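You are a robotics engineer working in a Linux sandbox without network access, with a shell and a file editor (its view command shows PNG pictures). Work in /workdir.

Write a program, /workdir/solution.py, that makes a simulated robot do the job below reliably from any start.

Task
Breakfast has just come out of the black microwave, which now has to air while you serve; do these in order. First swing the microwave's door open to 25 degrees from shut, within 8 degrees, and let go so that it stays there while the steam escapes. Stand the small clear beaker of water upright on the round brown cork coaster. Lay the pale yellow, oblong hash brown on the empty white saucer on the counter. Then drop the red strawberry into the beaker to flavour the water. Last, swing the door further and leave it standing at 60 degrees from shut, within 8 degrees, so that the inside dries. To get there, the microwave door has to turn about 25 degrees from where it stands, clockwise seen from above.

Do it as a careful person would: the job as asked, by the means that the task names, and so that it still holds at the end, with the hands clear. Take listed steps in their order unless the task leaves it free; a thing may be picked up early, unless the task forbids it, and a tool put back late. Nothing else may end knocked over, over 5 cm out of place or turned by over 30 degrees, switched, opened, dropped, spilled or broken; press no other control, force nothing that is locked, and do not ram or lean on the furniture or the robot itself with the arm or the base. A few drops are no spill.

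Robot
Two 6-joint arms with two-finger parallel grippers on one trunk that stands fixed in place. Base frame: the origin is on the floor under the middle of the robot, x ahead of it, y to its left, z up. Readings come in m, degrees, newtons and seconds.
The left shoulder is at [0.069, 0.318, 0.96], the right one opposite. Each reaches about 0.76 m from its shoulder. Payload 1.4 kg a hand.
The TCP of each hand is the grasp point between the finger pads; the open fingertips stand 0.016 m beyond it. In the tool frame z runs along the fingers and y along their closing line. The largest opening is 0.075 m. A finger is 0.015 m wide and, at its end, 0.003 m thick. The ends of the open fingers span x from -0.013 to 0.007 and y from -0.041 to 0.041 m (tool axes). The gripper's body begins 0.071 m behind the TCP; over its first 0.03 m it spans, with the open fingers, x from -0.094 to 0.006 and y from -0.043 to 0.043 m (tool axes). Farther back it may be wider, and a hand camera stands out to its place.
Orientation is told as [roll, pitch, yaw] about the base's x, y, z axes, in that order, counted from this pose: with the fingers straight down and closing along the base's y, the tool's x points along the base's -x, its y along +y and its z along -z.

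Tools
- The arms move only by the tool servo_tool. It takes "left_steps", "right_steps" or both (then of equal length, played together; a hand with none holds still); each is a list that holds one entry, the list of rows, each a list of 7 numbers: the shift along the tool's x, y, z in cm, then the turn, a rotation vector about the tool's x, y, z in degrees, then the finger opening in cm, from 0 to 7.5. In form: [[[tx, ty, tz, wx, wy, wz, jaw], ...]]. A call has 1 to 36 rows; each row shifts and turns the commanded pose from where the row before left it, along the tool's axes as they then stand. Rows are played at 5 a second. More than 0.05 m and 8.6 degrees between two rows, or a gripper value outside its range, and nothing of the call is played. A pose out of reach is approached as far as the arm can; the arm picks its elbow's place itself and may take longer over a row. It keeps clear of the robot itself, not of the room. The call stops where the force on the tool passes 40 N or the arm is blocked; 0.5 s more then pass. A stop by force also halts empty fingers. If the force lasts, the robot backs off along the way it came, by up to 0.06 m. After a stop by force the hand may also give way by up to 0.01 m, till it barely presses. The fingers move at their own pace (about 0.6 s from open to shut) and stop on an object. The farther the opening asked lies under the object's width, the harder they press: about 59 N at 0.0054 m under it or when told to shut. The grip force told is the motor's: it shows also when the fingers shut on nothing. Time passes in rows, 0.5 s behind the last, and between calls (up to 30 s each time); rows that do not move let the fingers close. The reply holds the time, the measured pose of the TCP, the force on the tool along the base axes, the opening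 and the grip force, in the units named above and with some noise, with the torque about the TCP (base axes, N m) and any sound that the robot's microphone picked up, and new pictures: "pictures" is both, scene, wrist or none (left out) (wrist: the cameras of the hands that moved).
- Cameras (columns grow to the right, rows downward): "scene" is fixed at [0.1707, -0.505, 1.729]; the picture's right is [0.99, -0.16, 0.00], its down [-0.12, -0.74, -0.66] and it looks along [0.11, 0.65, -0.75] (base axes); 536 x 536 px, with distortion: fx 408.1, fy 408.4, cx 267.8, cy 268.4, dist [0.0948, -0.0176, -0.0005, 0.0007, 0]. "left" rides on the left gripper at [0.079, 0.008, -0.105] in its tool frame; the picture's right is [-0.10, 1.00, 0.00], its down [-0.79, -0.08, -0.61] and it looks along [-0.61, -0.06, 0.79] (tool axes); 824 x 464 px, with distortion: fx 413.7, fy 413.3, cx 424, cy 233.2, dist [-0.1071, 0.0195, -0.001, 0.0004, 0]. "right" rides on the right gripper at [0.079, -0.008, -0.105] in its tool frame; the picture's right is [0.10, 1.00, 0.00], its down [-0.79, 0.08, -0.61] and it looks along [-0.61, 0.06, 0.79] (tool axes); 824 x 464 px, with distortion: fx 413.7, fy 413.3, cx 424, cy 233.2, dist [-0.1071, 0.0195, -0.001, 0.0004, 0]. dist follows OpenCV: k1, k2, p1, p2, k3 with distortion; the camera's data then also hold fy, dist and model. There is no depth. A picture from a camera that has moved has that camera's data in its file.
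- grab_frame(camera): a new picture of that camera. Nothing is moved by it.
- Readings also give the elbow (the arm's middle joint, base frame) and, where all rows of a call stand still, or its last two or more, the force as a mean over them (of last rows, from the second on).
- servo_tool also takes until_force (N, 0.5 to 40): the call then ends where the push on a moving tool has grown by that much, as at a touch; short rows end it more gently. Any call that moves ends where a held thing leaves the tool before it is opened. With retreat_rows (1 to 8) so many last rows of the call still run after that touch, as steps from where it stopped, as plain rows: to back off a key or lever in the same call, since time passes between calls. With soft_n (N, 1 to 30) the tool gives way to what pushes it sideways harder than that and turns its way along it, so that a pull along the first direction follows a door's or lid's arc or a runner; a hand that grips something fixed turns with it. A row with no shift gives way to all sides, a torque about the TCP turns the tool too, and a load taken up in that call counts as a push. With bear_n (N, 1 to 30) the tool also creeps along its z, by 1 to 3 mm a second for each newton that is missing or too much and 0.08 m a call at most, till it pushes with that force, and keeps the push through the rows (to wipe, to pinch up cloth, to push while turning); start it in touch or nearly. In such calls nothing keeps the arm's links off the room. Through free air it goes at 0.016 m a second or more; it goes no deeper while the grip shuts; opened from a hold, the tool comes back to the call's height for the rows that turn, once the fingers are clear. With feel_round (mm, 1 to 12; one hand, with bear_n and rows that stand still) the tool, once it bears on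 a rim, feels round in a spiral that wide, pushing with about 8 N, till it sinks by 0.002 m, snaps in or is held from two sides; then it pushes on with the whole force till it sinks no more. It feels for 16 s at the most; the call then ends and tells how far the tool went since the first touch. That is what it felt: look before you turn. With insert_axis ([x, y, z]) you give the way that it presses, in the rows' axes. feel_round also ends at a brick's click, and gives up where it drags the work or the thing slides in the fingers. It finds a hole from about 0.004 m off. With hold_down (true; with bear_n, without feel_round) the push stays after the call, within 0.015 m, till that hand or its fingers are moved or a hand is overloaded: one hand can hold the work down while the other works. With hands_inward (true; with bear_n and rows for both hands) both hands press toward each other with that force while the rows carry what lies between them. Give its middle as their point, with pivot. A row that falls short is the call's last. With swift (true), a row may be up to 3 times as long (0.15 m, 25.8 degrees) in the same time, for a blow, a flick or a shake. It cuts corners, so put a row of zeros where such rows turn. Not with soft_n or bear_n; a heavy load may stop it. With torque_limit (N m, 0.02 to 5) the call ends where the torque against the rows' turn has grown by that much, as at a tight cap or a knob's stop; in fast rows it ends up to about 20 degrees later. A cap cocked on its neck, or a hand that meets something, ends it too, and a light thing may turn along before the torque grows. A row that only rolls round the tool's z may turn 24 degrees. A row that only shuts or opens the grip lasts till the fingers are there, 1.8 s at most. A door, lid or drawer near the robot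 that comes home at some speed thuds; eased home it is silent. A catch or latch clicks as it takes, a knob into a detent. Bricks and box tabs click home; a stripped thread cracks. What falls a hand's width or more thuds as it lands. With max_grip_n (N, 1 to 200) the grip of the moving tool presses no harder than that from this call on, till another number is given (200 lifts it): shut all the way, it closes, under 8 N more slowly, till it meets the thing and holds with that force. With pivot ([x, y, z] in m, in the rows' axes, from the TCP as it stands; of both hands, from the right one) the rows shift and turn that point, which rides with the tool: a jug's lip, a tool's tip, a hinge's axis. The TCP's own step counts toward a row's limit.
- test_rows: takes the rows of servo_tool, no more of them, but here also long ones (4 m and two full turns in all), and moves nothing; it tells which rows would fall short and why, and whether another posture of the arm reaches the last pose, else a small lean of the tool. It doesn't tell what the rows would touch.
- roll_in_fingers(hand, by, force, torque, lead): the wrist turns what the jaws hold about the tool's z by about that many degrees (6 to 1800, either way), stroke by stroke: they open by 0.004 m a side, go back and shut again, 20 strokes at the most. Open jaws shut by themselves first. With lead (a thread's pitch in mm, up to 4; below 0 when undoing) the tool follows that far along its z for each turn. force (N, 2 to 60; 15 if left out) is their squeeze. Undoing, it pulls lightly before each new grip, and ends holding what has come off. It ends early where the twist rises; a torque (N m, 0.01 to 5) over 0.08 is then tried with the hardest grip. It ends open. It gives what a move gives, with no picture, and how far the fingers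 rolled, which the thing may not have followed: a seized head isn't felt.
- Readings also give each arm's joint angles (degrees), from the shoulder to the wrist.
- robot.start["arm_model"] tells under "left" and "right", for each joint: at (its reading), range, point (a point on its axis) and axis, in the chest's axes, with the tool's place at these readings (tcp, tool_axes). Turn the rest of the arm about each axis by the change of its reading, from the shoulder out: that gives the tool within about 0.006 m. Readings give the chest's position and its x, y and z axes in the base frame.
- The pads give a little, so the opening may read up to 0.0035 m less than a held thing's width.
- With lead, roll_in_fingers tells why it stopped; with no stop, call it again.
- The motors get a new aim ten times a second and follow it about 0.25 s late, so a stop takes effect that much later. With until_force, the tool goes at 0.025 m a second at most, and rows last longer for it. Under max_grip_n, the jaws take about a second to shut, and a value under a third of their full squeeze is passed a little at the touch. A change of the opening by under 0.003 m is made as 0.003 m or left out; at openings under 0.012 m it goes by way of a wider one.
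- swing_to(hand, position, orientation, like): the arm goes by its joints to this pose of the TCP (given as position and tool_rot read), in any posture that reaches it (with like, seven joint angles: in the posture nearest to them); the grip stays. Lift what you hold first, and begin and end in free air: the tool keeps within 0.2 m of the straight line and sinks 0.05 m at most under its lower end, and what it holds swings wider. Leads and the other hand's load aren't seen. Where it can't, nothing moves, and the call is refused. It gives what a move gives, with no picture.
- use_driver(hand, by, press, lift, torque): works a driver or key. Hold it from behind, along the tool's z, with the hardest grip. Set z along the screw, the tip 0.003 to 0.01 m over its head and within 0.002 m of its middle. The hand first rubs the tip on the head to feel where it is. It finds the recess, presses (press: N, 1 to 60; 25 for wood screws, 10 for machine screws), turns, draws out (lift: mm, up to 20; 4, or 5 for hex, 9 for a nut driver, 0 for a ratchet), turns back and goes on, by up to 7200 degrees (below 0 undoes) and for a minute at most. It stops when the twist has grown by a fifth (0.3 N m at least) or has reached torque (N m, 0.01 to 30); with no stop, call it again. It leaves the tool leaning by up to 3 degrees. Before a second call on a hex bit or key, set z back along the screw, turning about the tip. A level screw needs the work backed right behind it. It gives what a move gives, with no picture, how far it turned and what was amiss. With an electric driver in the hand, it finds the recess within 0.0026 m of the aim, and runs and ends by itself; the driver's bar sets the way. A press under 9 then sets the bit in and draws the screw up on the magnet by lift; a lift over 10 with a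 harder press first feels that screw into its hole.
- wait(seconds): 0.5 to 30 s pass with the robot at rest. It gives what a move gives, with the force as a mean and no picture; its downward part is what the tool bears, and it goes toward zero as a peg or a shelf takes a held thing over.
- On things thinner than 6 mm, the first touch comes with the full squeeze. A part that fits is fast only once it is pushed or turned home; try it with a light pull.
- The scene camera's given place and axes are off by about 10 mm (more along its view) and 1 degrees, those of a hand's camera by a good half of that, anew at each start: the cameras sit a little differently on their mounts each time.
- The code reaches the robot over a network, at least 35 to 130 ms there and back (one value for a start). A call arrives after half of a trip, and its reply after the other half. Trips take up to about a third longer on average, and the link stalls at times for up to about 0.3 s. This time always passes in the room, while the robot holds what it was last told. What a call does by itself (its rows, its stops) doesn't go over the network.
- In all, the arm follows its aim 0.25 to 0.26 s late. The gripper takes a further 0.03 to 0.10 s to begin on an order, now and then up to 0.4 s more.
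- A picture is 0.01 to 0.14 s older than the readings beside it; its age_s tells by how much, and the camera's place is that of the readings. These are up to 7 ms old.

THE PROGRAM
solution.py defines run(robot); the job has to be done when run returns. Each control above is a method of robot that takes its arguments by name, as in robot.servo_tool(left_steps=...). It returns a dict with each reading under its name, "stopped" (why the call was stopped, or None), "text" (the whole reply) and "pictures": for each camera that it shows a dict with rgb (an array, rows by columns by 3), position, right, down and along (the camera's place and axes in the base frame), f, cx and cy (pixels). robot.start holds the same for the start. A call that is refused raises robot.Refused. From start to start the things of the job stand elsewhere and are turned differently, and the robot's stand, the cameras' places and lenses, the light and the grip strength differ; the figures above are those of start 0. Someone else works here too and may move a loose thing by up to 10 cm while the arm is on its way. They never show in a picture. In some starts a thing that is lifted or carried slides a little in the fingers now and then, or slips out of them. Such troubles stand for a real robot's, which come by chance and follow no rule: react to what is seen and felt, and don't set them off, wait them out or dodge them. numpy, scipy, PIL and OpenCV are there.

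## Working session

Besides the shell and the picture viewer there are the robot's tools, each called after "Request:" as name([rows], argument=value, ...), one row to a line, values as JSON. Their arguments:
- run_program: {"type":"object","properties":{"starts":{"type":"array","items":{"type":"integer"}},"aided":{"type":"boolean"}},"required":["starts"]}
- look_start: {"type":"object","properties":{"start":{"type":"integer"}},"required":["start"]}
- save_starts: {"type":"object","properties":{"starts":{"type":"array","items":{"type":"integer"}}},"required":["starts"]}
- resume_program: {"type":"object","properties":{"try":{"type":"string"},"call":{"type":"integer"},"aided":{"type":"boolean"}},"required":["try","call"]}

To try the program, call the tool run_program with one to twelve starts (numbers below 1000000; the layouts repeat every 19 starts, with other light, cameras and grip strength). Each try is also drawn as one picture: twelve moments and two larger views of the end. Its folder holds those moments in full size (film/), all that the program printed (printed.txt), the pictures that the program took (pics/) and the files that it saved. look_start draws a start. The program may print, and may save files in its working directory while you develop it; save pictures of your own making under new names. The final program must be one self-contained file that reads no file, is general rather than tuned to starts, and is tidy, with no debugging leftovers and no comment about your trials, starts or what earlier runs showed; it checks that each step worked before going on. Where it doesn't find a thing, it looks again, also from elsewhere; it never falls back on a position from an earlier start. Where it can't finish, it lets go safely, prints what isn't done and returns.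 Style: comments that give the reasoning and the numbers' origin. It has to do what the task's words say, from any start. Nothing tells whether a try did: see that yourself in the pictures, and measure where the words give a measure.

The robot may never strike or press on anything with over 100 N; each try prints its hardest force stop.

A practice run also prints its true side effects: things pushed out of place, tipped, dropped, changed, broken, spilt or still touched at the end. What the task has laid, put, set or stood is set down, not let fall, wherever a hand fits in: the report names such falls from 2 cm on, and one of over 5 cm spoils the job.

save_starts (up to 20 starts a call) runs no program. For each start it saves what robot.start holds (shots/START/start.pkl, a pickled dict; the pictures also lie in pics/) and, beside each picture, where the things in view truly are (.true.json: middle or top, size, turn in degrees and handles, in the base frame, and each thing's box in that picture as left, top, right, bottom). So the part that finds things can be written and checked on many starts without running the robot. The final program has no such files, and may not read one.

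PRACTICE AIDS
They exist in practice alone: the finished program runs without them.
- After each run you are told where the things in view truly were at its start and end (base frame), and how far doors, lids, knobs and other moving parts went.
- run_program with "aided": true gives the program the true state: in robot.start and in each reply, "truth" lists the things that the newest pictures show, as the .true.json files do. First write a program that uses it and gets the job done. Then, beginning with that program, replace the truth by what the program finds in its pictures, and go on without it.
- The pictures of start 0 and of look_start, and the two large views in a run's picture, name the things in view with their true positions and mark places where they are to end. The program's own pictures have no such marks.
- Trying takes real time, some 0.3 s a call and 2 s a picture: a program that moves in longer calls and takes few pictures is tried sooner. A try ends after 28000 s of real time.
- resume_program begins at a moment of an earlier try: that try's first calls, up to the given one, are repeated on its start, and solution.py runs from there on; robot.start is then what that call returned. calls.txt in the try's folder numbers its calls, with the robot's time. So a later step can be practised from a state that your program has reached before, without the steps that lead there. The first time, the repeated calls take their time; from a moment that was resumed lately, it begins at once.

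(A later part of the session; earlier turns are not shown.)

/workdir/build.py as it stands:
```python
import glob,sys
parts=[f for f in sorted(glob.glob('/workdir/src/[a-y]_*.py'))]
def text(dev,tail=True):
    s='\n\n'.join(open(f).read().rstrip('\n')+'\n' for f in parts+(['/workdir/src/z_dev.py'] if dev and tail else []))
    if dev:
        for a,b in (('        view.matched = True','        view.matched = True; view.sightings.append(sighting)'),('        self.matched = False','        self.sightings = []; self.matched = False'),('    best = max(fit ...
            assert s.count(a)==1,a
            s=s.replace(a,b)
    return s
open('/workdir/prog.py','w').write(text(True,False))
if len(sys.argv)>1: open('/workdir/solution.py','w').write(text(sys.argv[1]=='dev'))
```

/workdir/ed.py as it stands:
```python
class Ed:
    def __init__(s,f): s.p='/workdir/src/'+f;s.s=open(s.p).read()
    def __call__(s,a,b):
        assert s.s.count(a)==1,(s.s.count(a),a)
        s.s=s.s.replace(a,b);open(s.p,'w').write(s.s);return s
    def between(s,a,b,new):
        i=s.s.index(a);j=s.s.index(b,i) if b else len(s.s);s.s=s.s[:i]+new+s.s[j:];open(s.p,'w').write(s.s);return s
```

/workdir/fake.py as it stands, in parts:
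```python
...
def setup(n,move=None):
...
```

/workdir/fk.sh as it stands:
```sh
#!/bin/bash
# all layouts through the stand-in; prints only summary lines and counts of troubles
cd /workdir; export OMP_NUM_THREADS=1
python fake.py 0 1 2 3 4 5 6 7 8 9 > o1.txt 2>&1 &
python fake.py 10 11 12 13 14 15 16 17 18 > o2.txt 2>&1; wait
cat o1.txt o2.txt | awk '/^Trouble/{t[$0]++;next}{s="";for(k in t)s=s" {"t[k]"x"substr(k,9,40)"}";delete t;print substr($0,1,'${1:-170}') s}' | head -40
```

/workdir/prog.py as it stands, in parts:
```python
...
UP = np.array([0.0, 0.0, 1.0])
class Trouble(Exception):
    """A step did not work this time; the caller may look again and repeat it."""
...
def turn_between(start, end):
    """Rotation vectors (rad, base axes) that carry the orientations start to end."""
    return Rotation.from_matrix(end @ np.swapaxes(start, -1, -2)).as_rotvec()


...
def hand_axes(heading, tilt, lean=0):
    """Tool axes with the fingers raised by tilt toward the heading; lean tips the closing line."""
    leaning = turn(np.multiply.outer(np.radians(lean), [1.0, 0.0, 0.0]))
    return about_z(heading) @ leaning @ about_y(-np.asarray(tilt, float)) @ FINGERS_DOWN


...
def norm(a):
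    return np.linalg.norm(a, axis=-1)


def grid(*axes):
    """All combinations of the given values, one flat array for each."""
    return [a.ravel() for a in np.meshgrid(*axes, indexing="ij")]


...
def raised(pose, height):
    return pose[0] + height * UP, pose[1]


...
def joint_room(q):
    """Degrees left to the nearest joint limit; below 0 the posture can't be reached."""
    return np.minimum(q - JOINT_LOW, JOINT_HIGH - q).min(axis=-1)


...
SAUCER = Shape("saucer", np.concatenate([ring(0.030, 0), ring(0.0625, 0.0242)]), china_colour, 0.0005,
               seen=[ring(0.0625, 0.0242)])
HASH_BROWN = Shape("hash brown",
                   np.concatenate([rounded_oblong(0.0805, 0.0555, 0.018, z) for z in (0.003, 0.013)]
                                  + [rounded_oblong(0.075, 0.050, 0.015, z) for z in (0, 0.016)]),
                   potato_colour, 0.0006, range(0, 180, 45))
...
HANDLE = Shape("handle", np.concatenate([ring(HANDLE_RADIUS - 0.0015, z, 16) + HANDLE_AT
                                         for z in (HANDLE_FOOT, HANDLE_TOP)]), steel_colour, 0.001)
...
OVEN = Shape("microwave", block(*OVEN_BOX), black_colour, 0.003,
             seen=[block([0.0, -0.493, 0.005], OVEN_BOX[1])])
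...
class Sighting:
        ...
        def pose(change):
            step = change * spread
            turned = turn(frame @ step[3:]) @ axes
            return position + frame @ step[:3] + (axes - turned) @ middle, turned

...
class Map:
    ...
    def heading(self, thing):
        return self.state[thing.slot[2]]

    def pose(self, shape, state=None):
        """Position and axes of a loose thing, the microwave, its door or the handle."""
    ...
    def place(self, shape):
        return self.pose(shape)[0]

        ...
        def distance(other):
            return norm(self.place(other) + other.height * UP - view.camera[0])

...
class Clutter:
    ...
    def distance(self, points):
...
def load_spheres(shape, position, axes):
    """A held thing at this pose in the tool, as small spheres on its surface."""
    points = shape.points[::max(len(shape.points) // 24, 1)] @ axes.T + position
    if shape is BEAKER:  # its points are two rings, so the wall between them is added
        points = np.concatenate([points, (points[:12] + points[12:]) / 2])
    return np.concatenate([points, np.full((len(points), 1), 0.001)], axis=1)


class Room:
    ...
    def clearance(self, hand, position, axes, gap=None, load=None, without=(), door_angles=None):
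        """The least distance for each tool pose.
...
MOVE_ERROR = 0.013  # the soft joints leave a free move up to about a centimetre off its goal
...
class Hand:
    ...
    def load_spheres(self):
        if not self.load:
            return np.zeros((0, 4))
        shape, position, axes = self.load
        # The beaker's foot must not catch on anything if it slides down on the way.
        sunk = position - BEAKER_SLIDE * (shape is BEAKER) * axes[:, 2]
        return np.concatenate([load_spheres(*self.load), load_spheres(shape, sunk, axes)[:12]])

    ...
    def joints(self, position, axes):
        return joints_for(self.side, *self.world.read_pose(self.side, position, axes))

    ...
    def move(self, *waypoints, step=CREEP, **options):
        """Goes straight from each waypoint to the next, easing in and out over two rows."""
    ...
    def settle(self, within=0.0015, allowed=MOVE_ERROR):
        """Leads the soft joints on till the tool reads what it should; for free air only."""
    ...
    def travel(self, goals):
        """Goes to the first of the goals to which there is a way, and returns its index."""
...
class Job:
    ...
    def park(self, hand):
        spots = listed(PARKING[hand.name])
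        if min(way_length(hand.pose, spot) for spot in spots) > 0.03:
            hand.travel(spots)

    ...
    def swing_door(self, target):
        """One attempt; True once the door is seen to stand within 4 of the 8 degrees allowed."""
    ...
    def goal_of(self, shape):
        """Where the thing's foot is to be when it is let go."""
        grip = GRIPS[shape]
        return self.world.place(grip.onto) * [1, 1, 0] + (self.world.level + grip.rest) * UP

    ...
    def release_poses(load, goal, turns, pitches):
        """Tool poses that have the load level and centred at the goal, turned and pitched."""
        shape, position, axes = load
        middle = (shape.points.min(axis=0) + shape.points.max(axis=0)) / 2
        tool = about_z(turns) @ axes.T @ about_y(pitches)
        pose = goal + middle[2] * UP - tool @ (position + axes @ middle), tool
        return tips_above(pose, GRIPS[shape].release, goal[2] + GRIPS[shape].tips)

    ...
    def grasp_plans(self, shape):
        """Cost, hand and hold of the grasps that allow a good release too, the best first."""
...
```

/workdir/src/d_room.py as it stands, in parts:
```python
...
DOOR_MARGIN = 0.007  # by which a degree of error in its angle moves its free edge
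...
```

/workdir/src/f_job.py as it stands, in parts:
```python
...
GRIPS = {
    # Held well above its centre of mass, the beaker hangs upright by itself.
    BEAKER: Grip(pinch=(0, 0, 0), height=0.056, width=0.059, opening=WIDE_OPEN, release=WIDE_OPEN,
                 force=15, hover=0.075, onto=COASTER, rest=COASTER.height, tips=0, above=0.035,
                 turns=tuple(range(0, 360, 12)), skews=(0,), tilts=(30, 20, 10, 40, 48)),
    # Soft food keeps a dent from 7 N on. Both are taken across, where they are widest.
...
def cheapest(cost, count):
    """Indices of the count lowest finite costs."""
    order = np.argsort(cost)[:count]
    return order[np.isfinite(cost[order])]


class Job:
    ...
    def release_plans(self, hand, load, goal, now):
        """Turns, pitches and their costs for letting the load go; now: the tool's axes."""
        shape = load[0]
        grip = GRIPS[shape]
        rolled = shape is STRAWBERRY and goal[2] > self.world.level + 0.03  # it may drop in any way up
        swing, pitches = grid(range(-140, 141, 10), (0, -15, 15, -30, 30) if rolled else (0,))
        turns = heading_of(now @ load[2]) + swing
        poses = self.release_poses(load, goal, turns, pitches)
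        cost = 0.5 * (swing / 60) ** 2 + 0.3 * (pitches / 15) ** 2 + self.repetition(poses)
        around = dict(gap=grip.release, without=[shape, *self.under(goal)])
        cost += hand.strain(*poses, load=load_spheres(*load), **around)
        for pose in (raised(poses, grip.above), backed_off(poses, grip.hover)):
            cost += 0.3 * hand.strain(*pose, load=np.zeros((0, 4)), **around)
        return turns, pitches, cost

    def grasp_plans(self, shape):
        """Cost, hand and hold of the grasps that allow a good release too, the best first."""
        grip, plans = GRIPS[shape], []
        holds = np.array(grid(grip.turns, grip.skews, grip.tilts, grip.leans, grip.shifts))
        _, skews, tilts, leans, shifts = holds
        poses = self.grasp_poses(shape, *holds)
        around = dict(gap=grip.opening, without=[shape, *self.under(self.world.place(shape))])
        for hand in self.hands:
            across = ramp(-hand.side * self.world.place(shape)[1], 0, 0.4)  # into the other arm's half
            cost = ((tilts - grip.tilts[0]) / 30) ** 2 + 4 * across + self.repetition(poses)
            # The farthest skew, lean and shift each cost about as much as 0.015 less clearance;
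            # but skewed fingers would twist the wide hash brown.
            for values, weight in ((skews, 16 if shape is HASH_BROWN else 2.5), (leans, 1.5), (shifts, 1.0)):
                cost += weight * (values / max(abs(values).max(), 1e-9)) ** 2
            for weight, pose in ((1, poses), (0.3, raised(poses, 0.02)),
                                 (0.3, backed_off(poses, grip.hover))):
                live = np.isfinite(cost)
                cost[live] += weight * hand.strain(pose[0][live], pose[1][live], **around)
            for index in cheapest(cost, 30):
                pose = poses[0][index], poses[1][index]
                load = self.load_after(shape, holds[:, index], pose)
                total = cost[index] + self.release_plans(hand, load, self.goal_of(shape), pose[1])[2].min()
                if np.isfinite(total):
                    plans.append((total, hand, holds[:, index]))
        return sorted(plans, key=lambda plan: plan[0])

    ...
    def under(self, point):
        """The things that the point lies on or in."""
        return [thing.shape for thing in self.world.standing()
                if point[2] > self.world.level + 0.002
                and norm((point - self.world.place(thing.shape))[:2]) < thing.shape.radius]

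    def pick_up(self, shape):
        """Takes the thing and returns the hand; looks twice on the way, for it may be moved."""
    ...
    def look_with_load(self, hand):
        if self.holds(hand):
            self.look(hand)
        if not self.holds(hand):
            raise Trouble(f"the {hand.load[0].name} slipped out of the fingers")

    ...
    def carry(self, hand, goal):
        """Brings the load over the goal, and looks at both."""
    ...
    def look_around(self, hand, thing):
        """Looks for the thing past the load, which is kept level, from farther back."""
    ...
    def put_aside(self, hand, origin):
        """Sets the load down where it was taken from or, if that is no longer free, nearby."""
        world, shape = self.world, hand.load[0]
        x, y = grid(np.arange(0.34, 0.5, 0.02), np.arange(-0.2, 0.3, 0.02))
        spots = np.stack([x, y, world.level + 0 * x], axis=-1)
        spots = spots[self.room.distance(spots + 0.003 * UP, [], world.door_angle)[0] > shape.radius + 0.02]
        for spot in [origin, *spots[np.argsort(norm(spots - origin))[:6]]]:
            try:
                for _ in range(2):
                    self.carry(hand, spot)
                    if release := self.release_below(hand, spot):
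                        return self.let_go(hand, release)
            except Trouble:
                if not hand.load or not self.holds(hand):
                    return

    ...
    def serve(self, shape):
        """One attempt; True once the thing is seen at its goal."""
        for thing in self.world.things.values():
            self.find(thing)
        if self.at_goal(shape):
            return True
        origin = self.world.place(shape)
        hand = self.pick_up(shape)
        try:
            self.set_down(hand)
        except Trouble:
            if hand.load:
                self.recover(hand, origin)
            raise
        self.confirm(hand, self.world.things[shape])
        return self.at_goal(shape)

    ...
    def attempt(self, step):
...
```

```bash
cd /workdir; ls /tmp/bash_jobs.1000/8dab715a154d/; cat /tmp/bash_jobs.1000/8dab715a154d/stdout | head -30; ps aux | grep fake.py | head; grep -v Trouble o1.txt o2.txt | cut -c1-160 | head -30
```

```text
pid
rc
stderr
stdout
waiter
0 +++++ 11s 79c 630r [l h10 t65 j38 c18>l h-15 t65 j12 c19]r h12 t30 j33 c39]l h-87 t0 j30 c20]r h39 t40 j51 c75][l h35 t75 j17 c10>l h15 t75 j2 c13]
1 +++++ 8s 76c 578r [l h10 t65 j38 c18>l h-15 t65 j12 c19]r h12 t30 j31 c49]l h66 t15 j34 c32]r h81 t30 j24 c76][l h35 t75 j17 c10>l h15 t75 j2 c13]
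2 +++++ 9s 77c 586r [l h10 t65 j38 c18>l h-15 t65 j12 c19]r h12 t30 j35 c47]l h50 t15 j38 c30]r h102 t35 j23 c83][l h35 t75 j17 c10>l h15 t75 j2 c13]
3 +++++ 193s 101c 915r [l h10 t65 j38 c18>l h-15 t65 j12 c19]r h48 t30 j25 c54][l h129 t10 j3 c13>l h79 t10 j20 c20]l h-91 t5 j30 c18]l h-136 t10 j16  {1x the saucer is not under the hand}
/workdir/fake.py:65: RuntimeWarning: invalid value encountered in arccos
  p,R=h.pose;z=R[:,2];y=R[:,1];return '%s h%.0f t%.0f j%.0f'%(h.name[0],np.degrees(np.arctan2(-y[0],y[1])),np.degrees(np.arccos(-z[2])),joint_room(h.j
4 +++++ 7s 77c 593r [l h0 t65 j40 c22>l h-10 t65 j13 c18]r h48 t30 j26 c27]l h110 tnan j14 c28]r h52 t30 j16 c56][l h35 t75 j22 c10>l h15 t75 j3 c13]
5 +++++ 8s 75c 606r [l h0 t65 j40 c22>l h-10 t65 j13 c18]r h12 t30 j35 c22]l h118 t5 j23 c11]l h-27 t20 j34 c109][l h35 t75 j22 c10>l h15 t75 j3 c13]
6 +++++ 13s 80c 655r [l h10 t65 j38 c18>l h-15 t65 j12 c19]r h0 t30 j33 c57]l h121 t20 j4 c16]r h89 t30 j21 c59][l h35 t75 j17 c10>l h15 t75 j2 c13]
7 +++++ 11s 76c 604r [l h10 t65 j38 c18>l h-15 t65 j12 c19]r h60 t30 j23 c55]l h25 t25 j48 c23]l h-134 t10 j16 c91][l h35 t75 j17 c10>l h15 t75 j2 c13
8 +++++ 8s 74c 564r [l h10 t65 j38 c18>l h-15 t65 j12 c19]r h12 t30 j34 c49]l h50 t15 j39 c31]l h14 t10 j19 c93][l h35 t75 j17 c10>l h15 t75 j2 c13]
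9 +++++ 8s 79c 622r [l h10 t65 j38 c18>l h-15 t65 j12 c19]r h36 t30 j48 c36]l h-86 t10 j30 c32]r h13 t25 j20 c92][l h35 t75 j17 c10>l h15 t75 j2 c13]
10 +++++ 14s 77c 627r [l h10 t65 j38 c18>l h-15 t65 j12 c19]r h60 t30 j26 c41]l h-4 t46 j27 c27]l h-26 t10 j23 c92][l h35 t75 j17 c10>l h15 t75 j2 c13
11 +++++ 9s 77c 627r [l h0 t55 j41 c23>l h-10 t55 j21 c19]r h36 t30 j36 c57]l h11 t30 j34 c22]r h29 t40 j47 c84][l h25 t75 j24 c10>l h20 t75 j2 c10]
12 +++++ 12s 74c 581r [l h0 t55 j44 c23>l h-10 t55 j22 c19]r h36 t30 j49 c57]l h100 t10 j11 c24]l h-14 t10 j19 c57][l h25 t75 j12 c4>l h20 t75 j1 c10]
13 +++++ 8s 75c 555r [l h10 t65 j38 c18>l h-15 t65 j12 c19]r h0 t30 j44 c57]l h40 t15 j40 c24]l h-26 t20 j28 c109][l h35 t75 j17 c10>l h15 t75 j2 c13]
14 +++++ 7s 77c 591r [l h10 t65 j38 c18>l h-15 t65 j12 c19]r h12 t30 j36 c57]l h60 t15 j38 c26]r h91 t30 j25 c89][l h35 t75 j17 c10>l h15 t75 j2 c13]
15 +++++ 325s 135c 1047r [l h10 t65 j38 c18>l h-15 t65 j12 c19]r h60 t30 j23 c39][l h119 t5 j16 c14>l h89 t5 j22 c16][l h119 t5 j16 c14>l h79 t5 j25 c {3x the saucer is not under the hand}
16 +++++ 9s 76c 573r [l h0 t55 j44 c23>l h-10 t55 j22 c19]r h22 t30 j41 c35]l h32 t30 j40 c17]l h-120 t0 j15 c108][l h25 t75 j12 c4>l h20 t75 j1 c10]
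17 +++++ 10s 75c 582r [l h0 t65 j40 c22>l h-10 t65 j13 c18]r h12 t30 j27 c41]l h60 t10 j35 c28]l h-19 t10 j22 c85][l h35 t75 j22 c10>l h15 t75 j3 c13]
18 +++++ 204s 95c 786r [l h0 t65 j40 c22>l h-10 t65 j13 c18]r h36 t30 j26 c44][l h130 t10 j9 c13>l h100 t10 j16 c13]l h130 t10 j11 c9]l h-11 t10 j21 c {1x the saucer is not under the hand}
agent    12221  0.0  0.0   4320  2676 ?        S    19:12   0:00 grep fake.py
o1.txt:0 +++++ 11s 79c 630r [l h10 t65 j38 c18>l h-15 t65 j12 c19]r h12 t30 j33 c39]l h-87 t0 j30 c20]r h39 t40 j51 c75][l h35 t75 j17 c10>l h15 t75 j2 c13]
o1.txt:1 +++++ 8s 76c 578r [l h10 t65 j38 c18>l h-15 t65 j12 c19]r h12 t30 j31 c49]l h66 t15 j34 c32]r h81 t30 j24 c76][l h35 t75 j17 c10>l h15 t75 j2 c13]
o1.txt:2 +++++ 9s 77c 586r [l h10 t65 j38 c18>l h-15 t65 j12 c19]r h12 t30 j35 c47]l h50 t15 j38 c30]r h102 t35 j23 c83][l h35 t75 j17 c10>l h15 t75 j2 c13]
o1.txt:3 +++++ 193s 101c 915r [l h10 t65 j38 c18>l h-15 t65 j12 c19]r h48 t30 j25 c54][l h129 t10 j3 c13>l h79 t10 j20 c20]l h-91 t5 j30 c18]l h-136 t10 j16 c10
o1.txt:/workdir/fake.py:65: RuntimeWarning: invalid value encountered in arccos
o1.txt:  p,R=h.pose;z=R[:,2];y=R[:,1];return '%s h%.0f t%.0f j%.0f'%(h.name[0],np.degrees(np.arctan2(-y[0],y[1])),np.degrees(np.arccos(-z[2])),joint_room(h.join
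o1.txt:4 +++++ 7s 77c 593r [l h0 t65 j40 c22>l h-10 t65 j13 c18]r h48 t30 j26 c27]l h110 tnan j14 c28]r h52 t30 j16 c56][l h35 t75 j22 c10>l h15 t75 j3 c13]
o1.txt:5 +++++ 8s 75c 606r [l h0 t65 j40 c22>l h-10 t65 j13 c18]r h12 t30 j35 c22]l h118 t5 j23 c11]l h-27 t20 j34 c109][l h35 t75 j22 c10>l h15 t75 j3 c13]
o1.txt:6 +++++ 13s 80c 655r [l h10 t65 j38 c18>l h-15 t65 j12 c19]r h0 t30 j33 c57]l h121 t20 j4 c16]r h89 t30 j21 c59][l h35 t75 j17 c10>l h15 t75 j2 c13]
o1.txt:7 +++++ 11s 76c 604r [l h10 t65 j38 c18>l h-15 t65 j12 c19]r h60 t30 j23 c55]l h25 t25 j48 c23]l h-134 t10 j16 c91][l h35 t75 j17 c10>l h15 t75 j2 c13]
o1.txt:8 +++++ 8s 74c 564r [l h10 t65 j38 c18>l h-15 t65 j12 c19]r h12 t30 j34 c49]l h50 t15 j39 c31]l h14 t10 j19 c93][l h35 t75 j17 c10>l h15 t75 j2 c13]
o1.txt:9 +++++ 8s 79c 622r [l h10 t65 j38 c18>l h-15 t65 j12 c19]r h36 t30 j48 c36]l h-86 t10 j30 c32]r h13 t25 j20 c92][l h35 t75 j17 c10>l h15 t75 j2 c13]
o2.txt:10 +++++ 14s 77c 627r [l h10 t65 j38 c18>l h-15 t65 j12 c19]r h60 t30 j26 c41]l h-4 t46 j27 c27]l h-26 t10 j23 c92][l h35 t75 j17 c10>l h15 t75 j2 c13]
o2.txt:11 +++++ 9s 77c 627r [l h0 t55 j41 c23>l h-10 t55 j21 c19]r h36 t30 j36 c57]l h11 t30 j34 c22]r h29 t40 j47 c84][l h25 t75 j24 c10>l h20 t75 j2 c10]
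o2.txt:12 +++++ 12s 74c 581r [l h0 t55 j44 c23>l h-10 t55 j22 c19]r h36 t30 j49 c57]l h100 t10 j11 c24]l h-14 t10 j19 c57][l h25 t75 j12 c4>l h20 t75 j1 c10]
o2.txt:13 +++++ 8s 75c 555r [l h10 t65 j38 c18>l h-15 t65 j12 c19]r h0 t30 j44 c57]l h40 t15 j40 c24]l h-26 t20 j28 c109][l h35 t75 j17 c10>l h15 t75 j2 c13]
o2.txt:14 +++++ 7s 77c 591r [l h10 t65 j38 c18>l h-15 t65 j12 c19]r h12 t30 j36 c57]l h60 t15 j38 c26]r h91 t30 j25 c89][l h35 t75 j17 c10>l h15 t75 j2 c13]
o2.txt:15 +++++ 325s 135c 1047r [l h10 t65 j38 c18>l h-15 t65 j12 c19]r h60 t30 j23 c39][l h119 t5 j16 c14>l h89 t5 j22 c16][l h119 t5 j16 c14>l h79 t5 j25 c17]
o2.txt:16 +++++ 9s 76c 573r [l h0 t55 j44 c23>l h-10 t55 j22 c19]r h22 t30 j41 c35]l h32 t30 j40 c17]l h-120 t0 j15 c108][l h25 t75 j12 c4>l h20 t75 j1 c10]
o2.txt:17 +++++ 10s 75c 582r [l h0 t65 j40 c22>l h-10 t65 j13 c18]r h12 t30 j27 c41]l h60 t10 j35 c28]l h-19 t10 j22 c85][l h35 t75 j22 c10>l h15 t75 j3 c13]
o2.txt:18 +++++ 204s 95c 786r [l h0 t65 j40 c22>l h-10 t65 j13 c18]r h36 t30 j26 c44][l h130 t10 j9 c13>l h100 t10 j16 c13]l h130 t10 j11 c9]l h-11 t10 j21 c74]
```

```bash
cd /workdir && cat > tmp_a.py <<'E'
from fake import *
np.set_printoptions(precision=1,suppress=True,linewidth=220)
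for n in (3,15,18,5,16,6):
    job,rb=setup(n);w=job.world;job.swing_door(25);job.park(job.left);h=job.left
    print(n,'saucer',w.place(SAUCER).round(3).tolist(),'hash',w.place(HASH_BROWN).round(3).tolist(),round(w.heading(w.things[HASH_BROWN])),'door',round(w.door_angle),'hinge',w.pose(OVEN)[0].round(3).tolist())
    P=job.grasp_plans(HASH_BROWN);print('  best',[(round(p[0],1),p[1].name[0],p[2].round(2).tolist()) for p in P[:3]])
    goal=job.goal_of(HASH_BROWN);H=np.arange(-160,181,20.)
    if n==3: print('  hd',H.astype(int).tolist())
    for tilt in (0,10,20,30,46):
        load=(HASH_BROWN,np.array([0,0,.018]),hand_axes(0,tilt).T)
        poses=job.release_poses(load,goal,H,0*H)
        c=job.room.clearance(h,*poses,gap=.063,load=load_spheres(*load),without=[HASH_BROWN,SAUCER]);j=joint_room(h.joints(*poses))
        print('  t%2d'%tilt,' '.join('%4.0f'%(1000*a) if b>0 else '   -' for a,b in zip(c,j)))
E
timeout 500 python tmp_a.py 2>&1 | grep -v Trouble | cut -c1-200
```

```text
3 saucer [0.405, 0.329, 0.85] hash [0.495, 0.19, 0.85] -81 door 25 hinge [0.479, 0.818, 0.85]
  best [(np.float64(13.4), 'l', [180.0, 0.0, -10.0, 0.0, 0.0]), (np.float64(13.8), 'l', [180.0, 0.0, -10.0, -6.0, 0.0]), (np.float64(14.2), 'l', [180.0, 0.0, -10.0, 6.0, 0.0])]
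  hd [-160, -140, -120, -100, -80, -60, -40, -20, 0, 20, 40, 60, 80, 100, 120, 140, 160, 180]
  t 0    -    -    -    7    2   -4  -16  -31  -48  -66  -59  -47  -32  -27  -21    -    -    -
  t10    -    -    -  -23  -27  -31  -34  -36  -36  -36  -34  -31  -27  -24  -23    -    -    -
  t20    -    -    -  -29  -22  -22   -9   -3   -5   -2   -6  -11  -16  -21    -    -    -    -
  t30    -    -    -    -  -30  -31    5    1   11   23   11    4    1    5    -    -    -    -
  t46    -    -    -    -  -17  -39    8   23   29   29   18   17   11    -    -    -    -    -
15 saucer [0.396, 0.345, 0.85] hash [0.466, 0.195, 0.85] -101 door 25 hinge [0.479, 0.818, 0.85]
  best [(np.float64(1.9), 'l', [180.0, 0.0, 30.0, 0.0, 0.0]), (np.float64(2.4), 'l', [180.0, 0.0, 38.0, 0.0, 0.0]), (np.float64(3.3), 'l', [180.0, 0.0, 30.0, -6.0, 0.0])]
  t 0    -    -    -   -2  -12  -23  -34  -50  -61  -58  -50  -37  -26  -23  -13    -    -    -
  t10    -    -    -  -18  -19  -22  -25  -27  -27  -26  -24  -22  -18  -22  -24    -    -    -
  t20    -    -    -  -30  -22  -33   -3   -3    3    6   -3   -5  -13  -21    -    -    -    -
  t30    -    -    -    -  -24  -40    2    7   19   25   15    3    4   -3    -    -    -    -
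  t46    -    -    -    -  -32  -29  -11   16   29   29   21   15   11    -    -    -    -    -
18 saucer [0.41, 0.374, 0.85] hash [0.483, 0.23, 0.85] -90 door 25 hinge [0.479, 0.868, 0.85]
  best [(np.float64(13.1), 'l', [180.0, 0.0, 25.0, -6.0, 0.0]), (np.float64(16.2), 'l', [180.0, 0.0, -10.0, -6.0, 0.0]), (np.float64(17.1), 'l', [180.0, 0.0, 20.0, -6.0, 0.01])]
  t 0    -    -    -    2   -1   -7  -18  -33  -50  -67  -63  -50  -36  -27  -23    -    -    -
  t10    -    -    -  -28  -32  -36  -38  -40  -40  -39  -37  -35  -31  -27  -24    -    -    -
  t20    -    -    -    -  -25  -18  -11   -8   -8   -6  -10  -16  -21  -25  -29    -    -    -
  t30    -    -    -    -  -34  -28    1   -0    7   18   10   -1    3    2    -    -    -    -
  t46    -    -    -    -  -10  -36    4   18   28   26   17   17   12   12    -    -    -    -
5 saucer [0.384, 0.389, 0.85] hash [0.473, 0.182, 0.85] -92 door 25 hinge [0.479, 0.868, 0.85]
  best [(np.float64(5.2), 'l', [180.0, 0.0, -5.0, 0.0, 0.0]), (np.float64(5.4), 'l', [180.0, 0.0, -10.0, 0.0, 0.01]), (np.float64(6.4), 'l', [180.0, 0.0, -5.0, -6.0, 0.0])]
  t 0    -    -    -    8   -5  -19  -35  -45  -47  -44  -36  -27  -23  -11    1    -    -    -
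  t10    -    -    -  -15  -15  -14  -13  -13  -13  -13  -12  -13  -14  -14  -14    -    -    -
  t20    -    -    -    -  -23  -22    4    9   14   15   10    7    1   -8  -14    -    -    -
  t30    -    -    -    -  -32  -30    9   16   29   29   26   12   12    2    -    -    -    -
  t46    -    -    -    -    -  -20  -21   14   29   29   28   17   -3    9    -    -    -    -
16 saucer [0.37, 0.303, 0.85] hash [0.41, 0.172, 0.85] -8 door 25 hinge [0.429, 0.818, 0.85]
  best [(np.float64(1.8), 'l', [0.0, 0.0, 38.0, 0.0, 0.0]), (np.float64(2.2), 'l', [0.0, 0.0, 30.0, 0.0, 0.0]), (np.float64(2.5), 'l', [0.0, 0.0, 30.0, 0.0, -0.01])]
  t 0    -    -  -38   -9    7    9   -2  -10  -36  -36  -52  -63  -48  -33  -25    -    -    -
  t10    -    -    -   -5   -5   -7  -10  -14  -21  -23  -27  -30  -32  -32    -    -    -    -
  t20    -    -    -  -44  -37  -29  -22  -16   -8   -2    1  -12   -8    2    -    -    -    -
  t30    -    -    -  -48  -31  -15   -3    0    3   13   20    5   -5    7    -    -    -    -
  t46    -    -    -    -  -19  -21    8    9   21   23   17   11   11    -    -    -    -    -
6 saucer [0.399, 0.257, 0.85] hash [0.534, 0.091, 0.85] 81 door 25 hinge [0.479, 0.818, 0.85]
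  best [(np.float64(10.1), 'l', [0.0, 0.0, -20.0, -6.0, 0.01]), (np.float64(10.4), 'l', [180.0, 0.0, 46.0, 6.0, 0.01]), (np.float64(10.6), 'l', [180.0, 0.0, 30.0, 6.0, 0.0])]
  t 0    -    -   -6   13   27   27   27   27    9    4    2   -9  -12   -3    -    -    -    -
  t10    -    -  -20    9   27   27   27   27   11   19   27   20   10   26    -    -    -    -
  t20    -    -    -   13   16   22   28   28   22   28   28   28   23   28    -    -    -    -
  t30    -    -    -  -23   -8   13   29   29   29   29   29   29   29    -    -    -    -    -
  t46    -    -    -    -  -24   14   20   29   29   29   20   17   13    -    -    -    -    -
```

```bash
cd /workdir && python - <<'E'
from ed import Ed
e=Ed('d_room.py')
e(' - DOOR_MARGIN * (HANDLE not in without))',')')
e('''DOOR_MARGIN = 0.007  # by which a degree of error in its angle moves its free edge
''','')
e=Ed('f_job.py')
e.between('    def carry(self, hand, goal):','    def look_around(','''    def carry(self, hand, goal):
        """Brings the load over the goal and looks; returns the cost of the release planned."""
        turns, pitches, cost = self.release_plans(hand, hand.load, goal, hand.pose[1])
        plans, above = cheapest(cost, 6), GRIPS[hand.load[0]].above
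        taken = hand.travel([raised(self.release_poses(hand.load, goal, turns[index], pitches[index]), above)
                             for index in plans])
        hand.settle(0.003)
        self.look_with_load(hand)
        return cost[plans[taken]]

    def release_below(self, hand, goal, planned):
        """The release pose straight under the hand; None if the last look has shifted it
        away from there, or so that it leaves much less room than was planned."""
        turns, pitches, cost = self.release_plans(hand, hand.load, goal, hand.pose[1])
        positions, axes = self.release_poses(hand.load, goal, turns, pitches)
        index = np.argmin(norm(turn_between(axes, hand.pose[1])))
        way = positions[index] - hand.pose[0]
        if norm(way[:2]) < 0.012 and way[2] < -0.008 and cost[index] < planned + 2:
            return positions[index], axes[index]
        return None

''')
e('''                    self.carry(hand, self.goal_of(shape))
''','''                    planned = self.carry(hand, self.goal_of(shape))
''')
e('self.release_below(hand, self.goal_of(shape)):','self.release_below(hand, self.goal_of(shape), planned):')
e('''                    self.carry(hand, spot)
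                    if release := self.release_below(hand, spot):
''','''                    if release := self.release_below(hand, spot, self.carry(hand, spot)):
''')
E
python build.py; sed -n '/def set_down/,/def put_aside/p' src/f_job.py; export OMP_NUM_THREADS=1; (timeout 400 python fake.py 3 18 > o1.txt 2>&1 & timeout 400 python fake.py 15 5 6 > o2.txt 2>&1; wait); cat o1.txt o2.txt | uniq -c | cut -c1-200 | head -20
```

```text
    def set_down(self, hand):
        """Carries the load to its goal, makes sure that this is still there, and lets go."""
        shape = hand.load[0]
        onto = self.world.things[GRIPS[shape].onto]
        hand.move(raised(hand.pose, max(GRIPS[shape].above, 0.025)))
        hand.settle(0.004, allowed=2 * MOVE_ERROR)  # the joints give under the new weight
        self.look_with_load(hand)
        just_seen = False  # from beside it, for the load may hide it from straight above
        for _ in range(5):
            try:
                if onto.known:
                    planned = self.carry(hand, self.goal_of(shape))
                if not (onto.fresh or onto.known and just_seen):
                    self.look_around(hand, onto)
                    just_seen = True
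                elif release := self.release_below(hand, self.goal_of(shape), planned):
                    return self.let_go(hand, release)
            except Blocked:  # the load may have slid down and touched early
                if not hand.load:
                    return
                self.tried.append(hand.pose)
                self.look_with_load(hand)
        raise Trouble(f"the {onto.name} is not under the hand")

    def put_aside(self, hand, origin):
      1 3 +++++ 31s 78c 676r [l h10 t65 j38 c18>l h-15 t65 j12 c19]r h48 t30 j25 c54]l h129 t10 j3 c2]l h12 t30 j40 c109][l h35 t75 j17 c10>l h15 t75 j2 c13]
      1 18 +++++ 13s 77c 659r [l h0 t65 j40 c22>l h-10 t65 j13 c18]r h36 t30 j26 c44]l h130 t10 j9 c1]l h-11 t10 j21 c74][l h35 t75 j22 c10>l h15 t75 j3 c13]
      1 15 +++++ 14s 78c 631r [l h10 t65 j38 c18>l h-15 t65 j12 c19]r h60 t30 j23 c39]l h119 t10 j17 c11]l h-6 t10 j23 c87][l h35 t75 j17 c10>l h15 t75 j2 c13]
      1 5 +++++ 8s 76c 604r [l h0 t65 j40 c22>l h-10 t65 j13 c18]r h12 t30 j35 c22]l h128 t5 j13 c17]l h-27 t20 j34 c109][l h35 t75 j22 c10>l h15 t75 j3 c13]
      1 6 +++++ 12s 80c 653r [l h10 t65 j38 c18>l h-15 t65 j12 c19]r h0 t30 j33 c57]l h121 t20 j4 c16]r h89 t30 j21 c59][l h35 t75 j17 c10>l h15 t75 j2 c13]
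```

```bash
cd /workdir && python - <<'E'
from ed import Ed
e=Ed('f_job.py')
e('''        around = dict(gap=grip.release, without=[shape, *self.under(goal)])
''','''        if shape is HASH_BROWN and goal[2] < self.world.level + 0.003:  # laid aside,
            cost += 6 * np.sin(np.radians(turns)) ** 2  # it should point at the robot
        around = dict(gap=grip.release, without=[shape, *self.under(goal)])
''')
e('''    def grasp_plans(self, shape):
''','''    def regrasp_cost(self, shape):
        """The cost of laying the thing aside to take it anew, which rises with each attempt.

        The hash brown can only be taken across. Turned to point at the robot, it allows the
        flat holds from the front that fit in between the microwave and its open door.
        """
        askew = abs(self.world.pose(shape)[1][1, 0]) > 0.35
        return 5 + len(self.tried) if shape is HASH_BROWN and askew else np.inf

    def grasp_plans(self, shape):
''')
e('''                total = cost[index] + self.release_plans(hand, load, self.goal_of(shape), pose[1])[2].min()
''','''                releases = self.release_plans(hand, load, self.goal_of(shape), pose[1])[2]
                total = cost[index] + min(releases.min(), self.regrasp_cost(shape))
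''')
e('''    def set_down(self, hand):
        """Carries the load to its goal, makes sure that this is still there, and lets go."""
        shape = hand.load[0]
        onto = self.world.things[GRIPS[shape].onto]
        hand.move(raised(hand.pose, max(GRIPS[shape].above, 0.025)))
        hand.settle(0.004, allowed=2 * MOVE_ERROR)  # the joints give under the new weight
        self.look_with_load(hand)
''','''    def lift(self, hand):
        hand.move(raised(hand.pose, max(GRIPS[hand.load[0]].above, 0.025)))
        hand.settle(0.004, allowed=2 * MOVE_ERROR)  # the joints give under the new weight
        self.look_with_load(hand)

    def set_down(self, hand):
        """Carries the load to its goal, makes sure that this is still there, and lets go."""
        shape = hand.load[0]
        onto = self.world.things[GRIPS[shape].onto]
''')
e.between('    def put_aside(self, hand, origin):','            try:\n                for _ in range(2):','''    def put_aside(self, hand, origin):
        """Sets the load down on a free spot of the counter near where it was taken from."""
        world, shape = self.world, hand.load[0]
        x, y = grid(np.arange(0.35, 0.51, 0.025), np.arange(-0.2, 0.3, 0.025))
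        spots = np.stack([x, y, world.level + 0 * x], axis=-1)
        spots = spots[self.room.distance(spots + 0.003 * UP, [], world.door_angle)[0] > shape.radius + 0.02]
        spots = np.array([origin, *spots[np.argsort(norm(spots - origin))[:20]]])
        cost = [self.release_plans(hand, hand.load, spot, hand.pose[1])[2].min() for spot in spots]
        for spot in spots[cheapest(cost + 10 * norm(spots - origin), 6)]:
''')
e('''        origin = self.world.place(shape)
        hand = self.pick_up(shape)
        try:
            self.set_down(hand)
''','''        origin, regrasp = self.world.place(shape), self.regrasp_cost(shape)
        hand = self.pick_up(shape)
        try:
            self.lift(hand)
            if self.release_plans(hand, hand.load, self.goal_of(shape), hand.pose[1])[2].min() > regrasp:
                raise Trouble(f"this hold leaves too little room, so the {shape.name} is taken anew")
            self.set_down(hand)
''')
E
python build.py; sed -n '/def put_aside/,/def confirm/p' src/f_job.py; export OMP_NUM_THREADS=1; (timeout 400 python fake.py 3 18 12 > o1.txt 2>&1 & timeout 400 python fake.py 15 5 6 > o2.txt 2>&1; wait); cat o1.txt o2.txt | uniq -c | cut -c1-250 | head -20
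```

```text
    def put_aside(self, hand, origin):
        """Sets the load down on a free spot of the counter near where it was taken from."""
        world, shape = self.world, hand.load[0]
        x, y = grid(np.arange(0.35, 0.51, 0.025), np.arange(-0.2, 0.3, 0.025))
        spots = np.stack([x, y, world.level + 0 * x], axis=-1)
        spots = spots[self.room.distance(spots + 0.003 * UP, [], world.door_angle)[0] > shape.radius + 0.02]
        spots = np.array([origin, *spots[np.argsort(norm(spots - origin))[:20]]])
        cost = [self.release_plans(hand, hand.load, spot, hand.pose[1])[2].min() for spot in spots]
        for spot in spots[cheapest(cost + 10 * norm(spots - origin), 6)]:
            try:
                for _ in range(2):
                    if release := self.release_below(hand, spot, self.carry(hand, spot)):
                        return self.let_go(hand, release)
            except Trouble:
                if not hand.load or not self.holds(hand):
                    return

    def recover(self, hand, origin):
        """After trouble with a load: empties the hand and looks where the thing is now."""
        thing = self.world.things[hand.load[0]]
        hand.set_jaw(0)  # shuts on nothing if the load is gone
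        if self.holds(hand):
            self.put_aside(hand, origin)
        if hand.load and not self.holds(hand):
            self.unload(hand, 0.02)
            hand.rise(SEARCH_HEIGHT)
            hand.set_jaw(WIDE_OPEN)
        if not hand.load:
            self.confirm(hand, thing)

    def confirm(self, hand, thing):
      1 Trouble: this hold leaves too little room, so the hash brown is taken anew
      1 3 +++++ 55s 91c 729r [l h10 t65 j38 c18>l h-15 t65 j12 c19]r h48 t30 j25 c54][l h99 t10 j12 c21>l h29 t10 j10 c20]l h29 t38 j37 c30]l h12 t30 j40 c109][l h35 t75 j17 c10>l h15 t75 j2 c13]
      1 Trouble: this hold leaves too little room, so the hash brown is taken anew
      1 18 +++++ 13s 91c 742r [l h0 t65 j40 c22>l h-10 t65 j13 c18]r h36 t30 j26 c44][l h90 t15 j14 c21>l h10 t15 j44 c20]l h20 t30 j47 c15]l h-11 t10 j21 c74][l h35 t75 j22 c10>l h15 t75 j3 c13]
      1 12 +++++ 12s 75c 602r [l h0 t55 j44 c23>l h-10 t55 j22 c19]r h36 t30 j49 c57]l h100 t10 j11 c24]l h-14 t10 j19 c57][l h25 t75 j12 c4>l h20 t75 j1 c10]
      1 Trouble: this hold leaves too little room, so the hash brown is taken anew
      1 15 +++++ 19s 91c 742r [l h10 t65 j38 c18>l h-15 t65 j12 c19]r h60 t30 j23 c39][l h79 t5 j20 c25>l h9 t5 j17 c20]l h19 t30 j42 c22]l h-6 t10 j23 c87][l h35 t75 j17 c10>l h15 t75 j2 c13]
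      1 5 +++++ 10s 76c 604r [l h0 t65 j40 c22>l h-10 t65 j13 c18]r h12 t30 j35 c22]l h128 t5 j13 c17]l h-27 t20 j34 c109][l h35 t75 j22 c10>l h15 t75 j3 c13]
      1 6 +++++ 14s 80c 653r [l h10 t65 j38 c18>l h-15 t65 j12 c19]r h0 t30 j33 c57]l h121 t20 j4 c16]r h89 t30 j21 c59][l h35 t75 j17 c10>l h15 t75 j2 c13]
```

```bash
cd /workdir; python - <<'E'
import re,glob
# all final latches: force before, at and after
for f in sorted(glob.glob('runs/02[0-5]_*/log.txt')):
    L=[l for l in open(f) if l.startswith(' #')]
    out=[]
    for i,l in enumerate(L):
        if 'jaw0.0' in l and re.search(r"max_grip_n': 1\.[05]",l):
            g=[re.search(r'gap ([\d.]+) (-?[\d.]+)',x).groups() for x in L[i-1:i+3]]
            out.append(' '.join('%.1f/%s'%(float(a)*1000,b) for a,b in g))
    print(f[5:-8].replace('start',''),' | '.join(out))
E
(SW=25 timeout 560 ./fk.sh 95 > o3.txt 2>&1; cat o3.txt)
```

```text
021_1 52.7/2.6 52.7/3.1 52.7/2.3 52.7/2.7 | 31.1/1.7 31.1/1.3 31.1/1.2 31.1/1.2
021_12 53.7/3.0 53.7/3.1 53.7/2.4 53.7/2.6 | 32.3/2.2 32.3/1.4 32.3/1.6 32.3/1.4
021_14 53.8/2.6 53.8/2.6 53.8/3.0 53.8/3.3 | 32.0/1.9 32.0/1.8 32.0/1.9 32.0/1.9
021_15 52.0/6.2 51.9/5.8 51.9/5.5 51.9/5.6 | 31.3/5.3 31.3/5.2 31.3/4.3 31.3/5.3
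021_6 54.0/3.3 54.0/2.7 53.8/2.8 53.8/3.0 | 33.2/1.7 33.0/1.4 33.2/1.3 33.2/1.0
022_1900 54.0/3.2 54.0/2.7 54.0/2.9 54.0/2.9 | 32.2/2.5 32.2/2.5 32.2/2.4 32.2/2.0
022_1902 53.0/4.5 53.0/4.7 53.0/5.2 53.0/4.5 | 31.2/2.1 31.2/2.3 31.2/1.6 31.2/2.2
022_1903 54.2/2.8 54.2/3.2 54.2/3.0 54.2/2.7 | 32.0/2.1 32.0/2.5 32.0/2.7 32.0/2.6
022_1904 54.1/2.8 54.1/3.1 54.1/2.6 54.1/3.3 | 32.3/2.0 32.3/1.4 32.3/1.6 32.3/1.8
022_1905 53.2/2.5 53.2/2.9 53.2/1.5 53.2/2.3 | 31.9/2.4 31.9/2.2 31.9/2.2 31.9/2.0
022_1909 54.4/2.4 54.4/2.5 54.4/2.1 54.4/2.2 | 31.6/2.1 32.0/1.9 32.0/2.1 32.0/2.6
023_1901 
023_1906 
023_1907 53.6/2.6 53.6/2.6 53.6/2.1 53.6/2.6 | 31.6/4.7 31.6/4.2 31.6/4.3 31.6/4.6
023_1908 
023_1910 
023_1911 
023_1912 
023_1913 
023_1914 
023_1916 
023_1917 
023_1918 
024_3808 53.0/5.3 53.0/5.4 53.0/5.1 53.0/5.4 | 32.5/1.6 32.5/1.6 32.5/2.0 32.5/1.8
024_3810 54.6/2.2 54.6/2.1 54.3/1.2 54.3/1.6 | 31.5/3.8 31.5/4.2 31.5/4.4 31.5/4.6
024_3811 51.9/6.1 52.1/5.4 52.1/5.0 52.1/5.4 | 31.4/4.6 31.4/4.8 31.4/4.6 31.4/4.8
024_3813 52.8/5.4 52.8/4.9 52.8/5.3 52.8/5.2 | 32.2/1.7 32.3/2.2 32.2/1.6 32.2/2.2
024_3816 53.6/2.4 53.6/3.1 53.6/2.7 53.6/2.5 | 31.8/2.5 31.8/1.5 31.8/1.6 31.8/1.8
024_3817 53.6/2.2 53.6/2.6 53.6/2.3 53.6/2.4 | 31.0/4.7 31.3/5.0 31.3/5.2 31.3/5.6
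024_3818 52.8/5.3 52.8/5.0 52.5/3.1 52.5/3.9 | 32.8/1.7 32.8/1.7 32.8/1.3 32.8/0.8
025_5701 52.2/5.9 51.8/21.3 52.2/5.7 52.2/6.4 | 31.7/2.2 31.7/2.0 31.7/2.7 31.7/2.4
025_5703 52.7/3.4 52.8/3.9 52.7/3.1 52.7/3.8 | 31.4/4.9 31.4/5.5 31.4/5.0 31.4/4.5
025_5706 53.2/5.0 53.2/5.1 53.2/4.9 53.2/4.2 | 52.8/3.0 52.8/3.0 52.8/3.0 52.8/3.2 | 52.0/4.9 52.0/4.9 52.0/5.2 52.0/5.3 | 33.2/1.7 33.2/1.2 33.2/1.2 33.2/2.0
025_5711 53.4/2.2 53.4/1.6 53.4/2.2 53.4/1.4 | 32.3/1.6 32.3/1.6 32.3/1.2 32.3/1.2
025_5712 53.8/3.0 53.8/2.7 53.8/2.9 53.8/3.0 | 53.0/2.3 53.0/3.0 53.0/2.4 53.0/2.7 | 52.8/3.4 52.8/2.6 52.8/2.8 52.8/3.4 | 32.5/1.6 32.5/1.6 32.5/1.8 32.5/1.7
025_5714 53.2/2.2 53.2/2.3 53.2/1.4 53.2/1.6 | 32.6/2.0 32.6/1.8 32.6/2.2 32.6/2.1
025_5715 51.9/5.6 51.9/5.8 51.9/6.0 51.9/5.9 | 32.4/1.7 32.4/2.0 32.4/1.7 32.4/1.7
025_5718 52.7/3.2 52.7/2.6 52.7/2.9 52.7/3.5 | 32.5/2.5 32.5/2.5 32.5/3.1 32.5/3.1
0 +++++ 11s 79c 619r [l h10 t65 j38 c18>l h-15 t65 j12 c19]r h11 t55 j35 c44]l h-87 t0 j30 c20]
1 +++++ 8s 76c 578r [l h10 t65 j38 c18>l h-15 t65 j12 c19]r h11 t55 j39 c49]l h66 t15 j34 c32]r
2 +++++ 9s 77c 584r [l h10 t65 j38 c18>l h-15 t65 j12 c19]r h11 t55 j37 c57]l h50 t15 j38 c30]r
3 +++++ 54s 91c 726r [l h10 t65 j38 c18>l h-15 t65 j12 c19]r h45 t55 j68 c22][l h99 t10 j12 c21 {1x this hold leaves too little room, so th}
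/workdir/fake.py:65: RuntimeWarning: invalid value encountered in arccos
  p,R=h.pose;z=R[:,2];y=R[:,1];return '%s h%.0f t%.0f j%.0f'%(h.name[0],np.degrees(np.arctan2(-
4 +++++ 7s 77c 598r [l h0 t65 j40 c22>l h-10 t65 j13 c18]r h45 t55 j69 c32]l h110 tnan j14 c28]
5 +++++ 9s 76c 603r [l h0 t65 j40 c22>l h-10 t65 j13 c18]r h11 t55 j35 c36]l h128 t5 j13 c17]l 
6 +++++ 14s 80c 654r [l h10 t65 j38 c18>l h-15 t65 j12 c19]r h0 t55 j33 c45]l h121 t20 j4 c16]r
7 +++++ 11s 76c 603r [l h10 t65 j38 c18>l h-15 t65 j12 c19]r h58 t55 j68 c41]l h25 t25 j48 c23]
8 +++++ 8s 74c 566r [l h10 t65 j38 c18>l h-15 t65 j12 c19]r h11 t55 j35 c54]l h50 t15 j39 c31]l
9 +++++ 8s 79c 623r [l h10 t65 j38 c18>l h-15 t65 j12 c19]r h33 t55 j58 c47]l h-86 t10 j30 c32]
10 +++++ 13s 77c 626r [l h10 t65 j38 c18>l h-15 t65 j12 c19]r h58 t55 j69 c42]l h-4 t46 j27 c27
11 +++++ 8s 77c 620r [l h0 t55 j41 c23>l h-10 t55 j21 c19]r h33 t55 j58 c41]l h11 t30 j34 c22]r
12 +++++ 11s 75c 605r [l h0 t55 j44 c23>l h-10 t55 j22 c19]r h33 t55 j57 c41]l h100 t10 j11 c24
13 +++++ 9s 75c 550r [l h10 t65 j38 c18>l h-15 t65 j12 c19]r h0 t55 j32 c52]l h40 t15 j40 c24]l
14 +++++ 8s 77c 589r [l h10 t65 j38 c18>l h-15 t65 j12 c19]r h11 t55 j36 c63]l h60 t15 j38 c26]
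15 +++++ 19s 91c 746r [l h10 t65 j38 c18>l h-15 t65 j12 c19]r h58 t55 j68 c41][l h79 t5 j20 c25 {1x this hold leaves too little room, so th}
16 +++++ 10s 76c 577r [l h0 t55 j44 c23>l h-10 t55 j22 c19]r h31 t55 j47 c25]l h32 t30 j40 c17]
17 +++++ 8s 74c 576r [l h0 t65 j40 c22>l h-10 t65 j13 c18]r h11 t55 j35 c42]l h60 t10 j35 c28]l
18 +++++ 13s 91c 743r [l h0 t65 j40 c22>l h-10 t65 j13 c18]r h33 t55 j54 c53][l h90 t15 j14 c21 {1x this hold leaves too little room, so th}
```

```bash
cd /workdir && cat t_tilt.py | head -40; (SW=-25 timeout 560 ./fk.sh 85 > o3.txt 2>&1; grep -v -e Warn -e "p,R=" o3.txt | cut -c1-12,60-140)
```

```text
from snap import *
import re,os
def cases():
    if os.path.exists('tilt.pkl'): return pickle.load(open('tilt.pkl','rb'))
    out=[]
    for run in sorted(glob.glob('runs/026_*')):
        L=open(run+'/log.txt').read().split('\n')
        for a,b in zip(L,L[1:]):
            if b.startswith('TILT'): out.append((run[5:],int(a.split()[1]),'exp'))
    out+=[('025_start5711',14,'real'),('025_start5711',15,'real')]
    for run in sorted(glob.glob('runs/019_*')+glob.glob('runs/02[1-5]_*')):
        try: S=snaps(run[5:])[2]
        except Exception: continue
        ns=[n+1 for n,s in enumerate(S) if s['load'] and s['load'][0]=='beaker']
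        out+=[(run[5:],n,'plain') for n in ns[:2] if (run[5:],n,'real') not in out]
    pickle.dump(out,open('tilt.pkl','wb'));return out
def opened(run,n):
    job,h,shot,T=restore(run,n);v=job.world.open_view(h.side,shot[0],h.mount,shot[1],shot[2]);return job,h,v,T
def tilt_of(h):
    tool=h.pose[1];f=np.cross(tool[:,1],UP);z=tool@h.load[2][:,2];return np.degrees(np.arctan2(z@f,z[2]))
def draw(h,v,rings=((.0215,.001),(.030,.08))):
    im=v.rgb.copy();p,R=h.pose;sh,q,A=h.load
    for P in [ring(*r)@(R@A).T for r in rings]+[ring(.0248,0)+R@A@[0,0,.0542]]:
        for e in v.project(P+p+R@q)[::2]: cv2.circle(im,tuple(int(x) for x in e*16),14,(0,255,0),-1,cv2.LINE_AA,4)
    return im[:400,220:620,::-1].copy()
def sheet(ims,cols=4):
    ims=ims+[0*ims[0]]*(-len(ims)%cols);cv2.imwrite('v/a.png',np.vstack([np.hstack(ims[i:i+cols]) for i in range(0,len(ims),cols)]))
if __name__=='__main__':
    C=[c for c in cases() if c[2]=='exp'];ims=[]
    for run,n,_ in C[::2]:
        job,h,v,T=opened(run,n);im=draw(h,v);cv2.putText(im,'%s %d t%.0f'%(run[9:],n,tilt_of(h)),(5,390),0,.6,(0,255,255),2);ims.append(im)
    sheet(ims);print(len(C),len(cases()))
0 +-+++ 9s 6r h12 t30 j42 c14>l h23 t3 {1x there is no free way for the right arm}
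1 +-+++ 24s 9][r h12 t30 j44 c14>r h11 {8x there is no free way for the right arm}
2 +-+++ 24s 9][r h12 t30 j47 c14>r h11 {8x there is no free way for the right arm}
3 +-+++ 25s 9][r h48 t30 j51 c14>r h45 {8x there is no free way for the right arm} {1x this h
4 +-+++ 19s ][r h48 t30 j47 c13>r h45  {8x there is no free way for the right arm}
5 +-+++ 22s ][r h12 t30 j51 c14>r h11  {8x there is no free way for the right arm}
6 +-+++ 26s 9][r h0 t30 j43 c14>r h0 t {8x there is no free way for the right arm}
7 +-+++ 8s 6r h60 t30 j38 c14>l h25 t2 {1x there is no free way for the right arm}
8 +-+++ 7s 6r h12 t30 j37 c10>l h90 t1 {1x there is no free way for the right arm}
9 +-+++ 22s 9][r h36 t30 j50 c14>r h33 {8x there is no free way for the right arm}
10 +-+++ 23s19][r h60 t30 j46 c14>r h5 {8x there is no free way for the right arm}
11 +-+++ 31s9][r h36 t30 j51 c14>r h33 {8x there is no free way for the right arm}
12 +-+++ 24s9][r h36 t30 j48 c8>r h33  {8x there is no free way for the right arm}
13 +++++ 21s19][r h0 t30 j40 c14>r h10 {7x there is no free way for the right arm}
14 +-+++ 16s19][r h12 t30 j52 c14>r h1 {8x there is no free way for the right arm}
15 +-+++ 16s19][r h60 t30 j41 c14>r h4 {8x there is no free way for the right arm}
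16 +-+++ 21s9][r h12 t30 j46 c14>r h11 {8x there is no free way for the right arm}
17 +-+++ 19s8][r h12 t30 j47 c14>r h41 {8x there is no free way for the right arm}
18 +-+++ 25s8][r h36 t30 j49 c14>r h33 {8x there is no free way for the right arm} {1x this h
```

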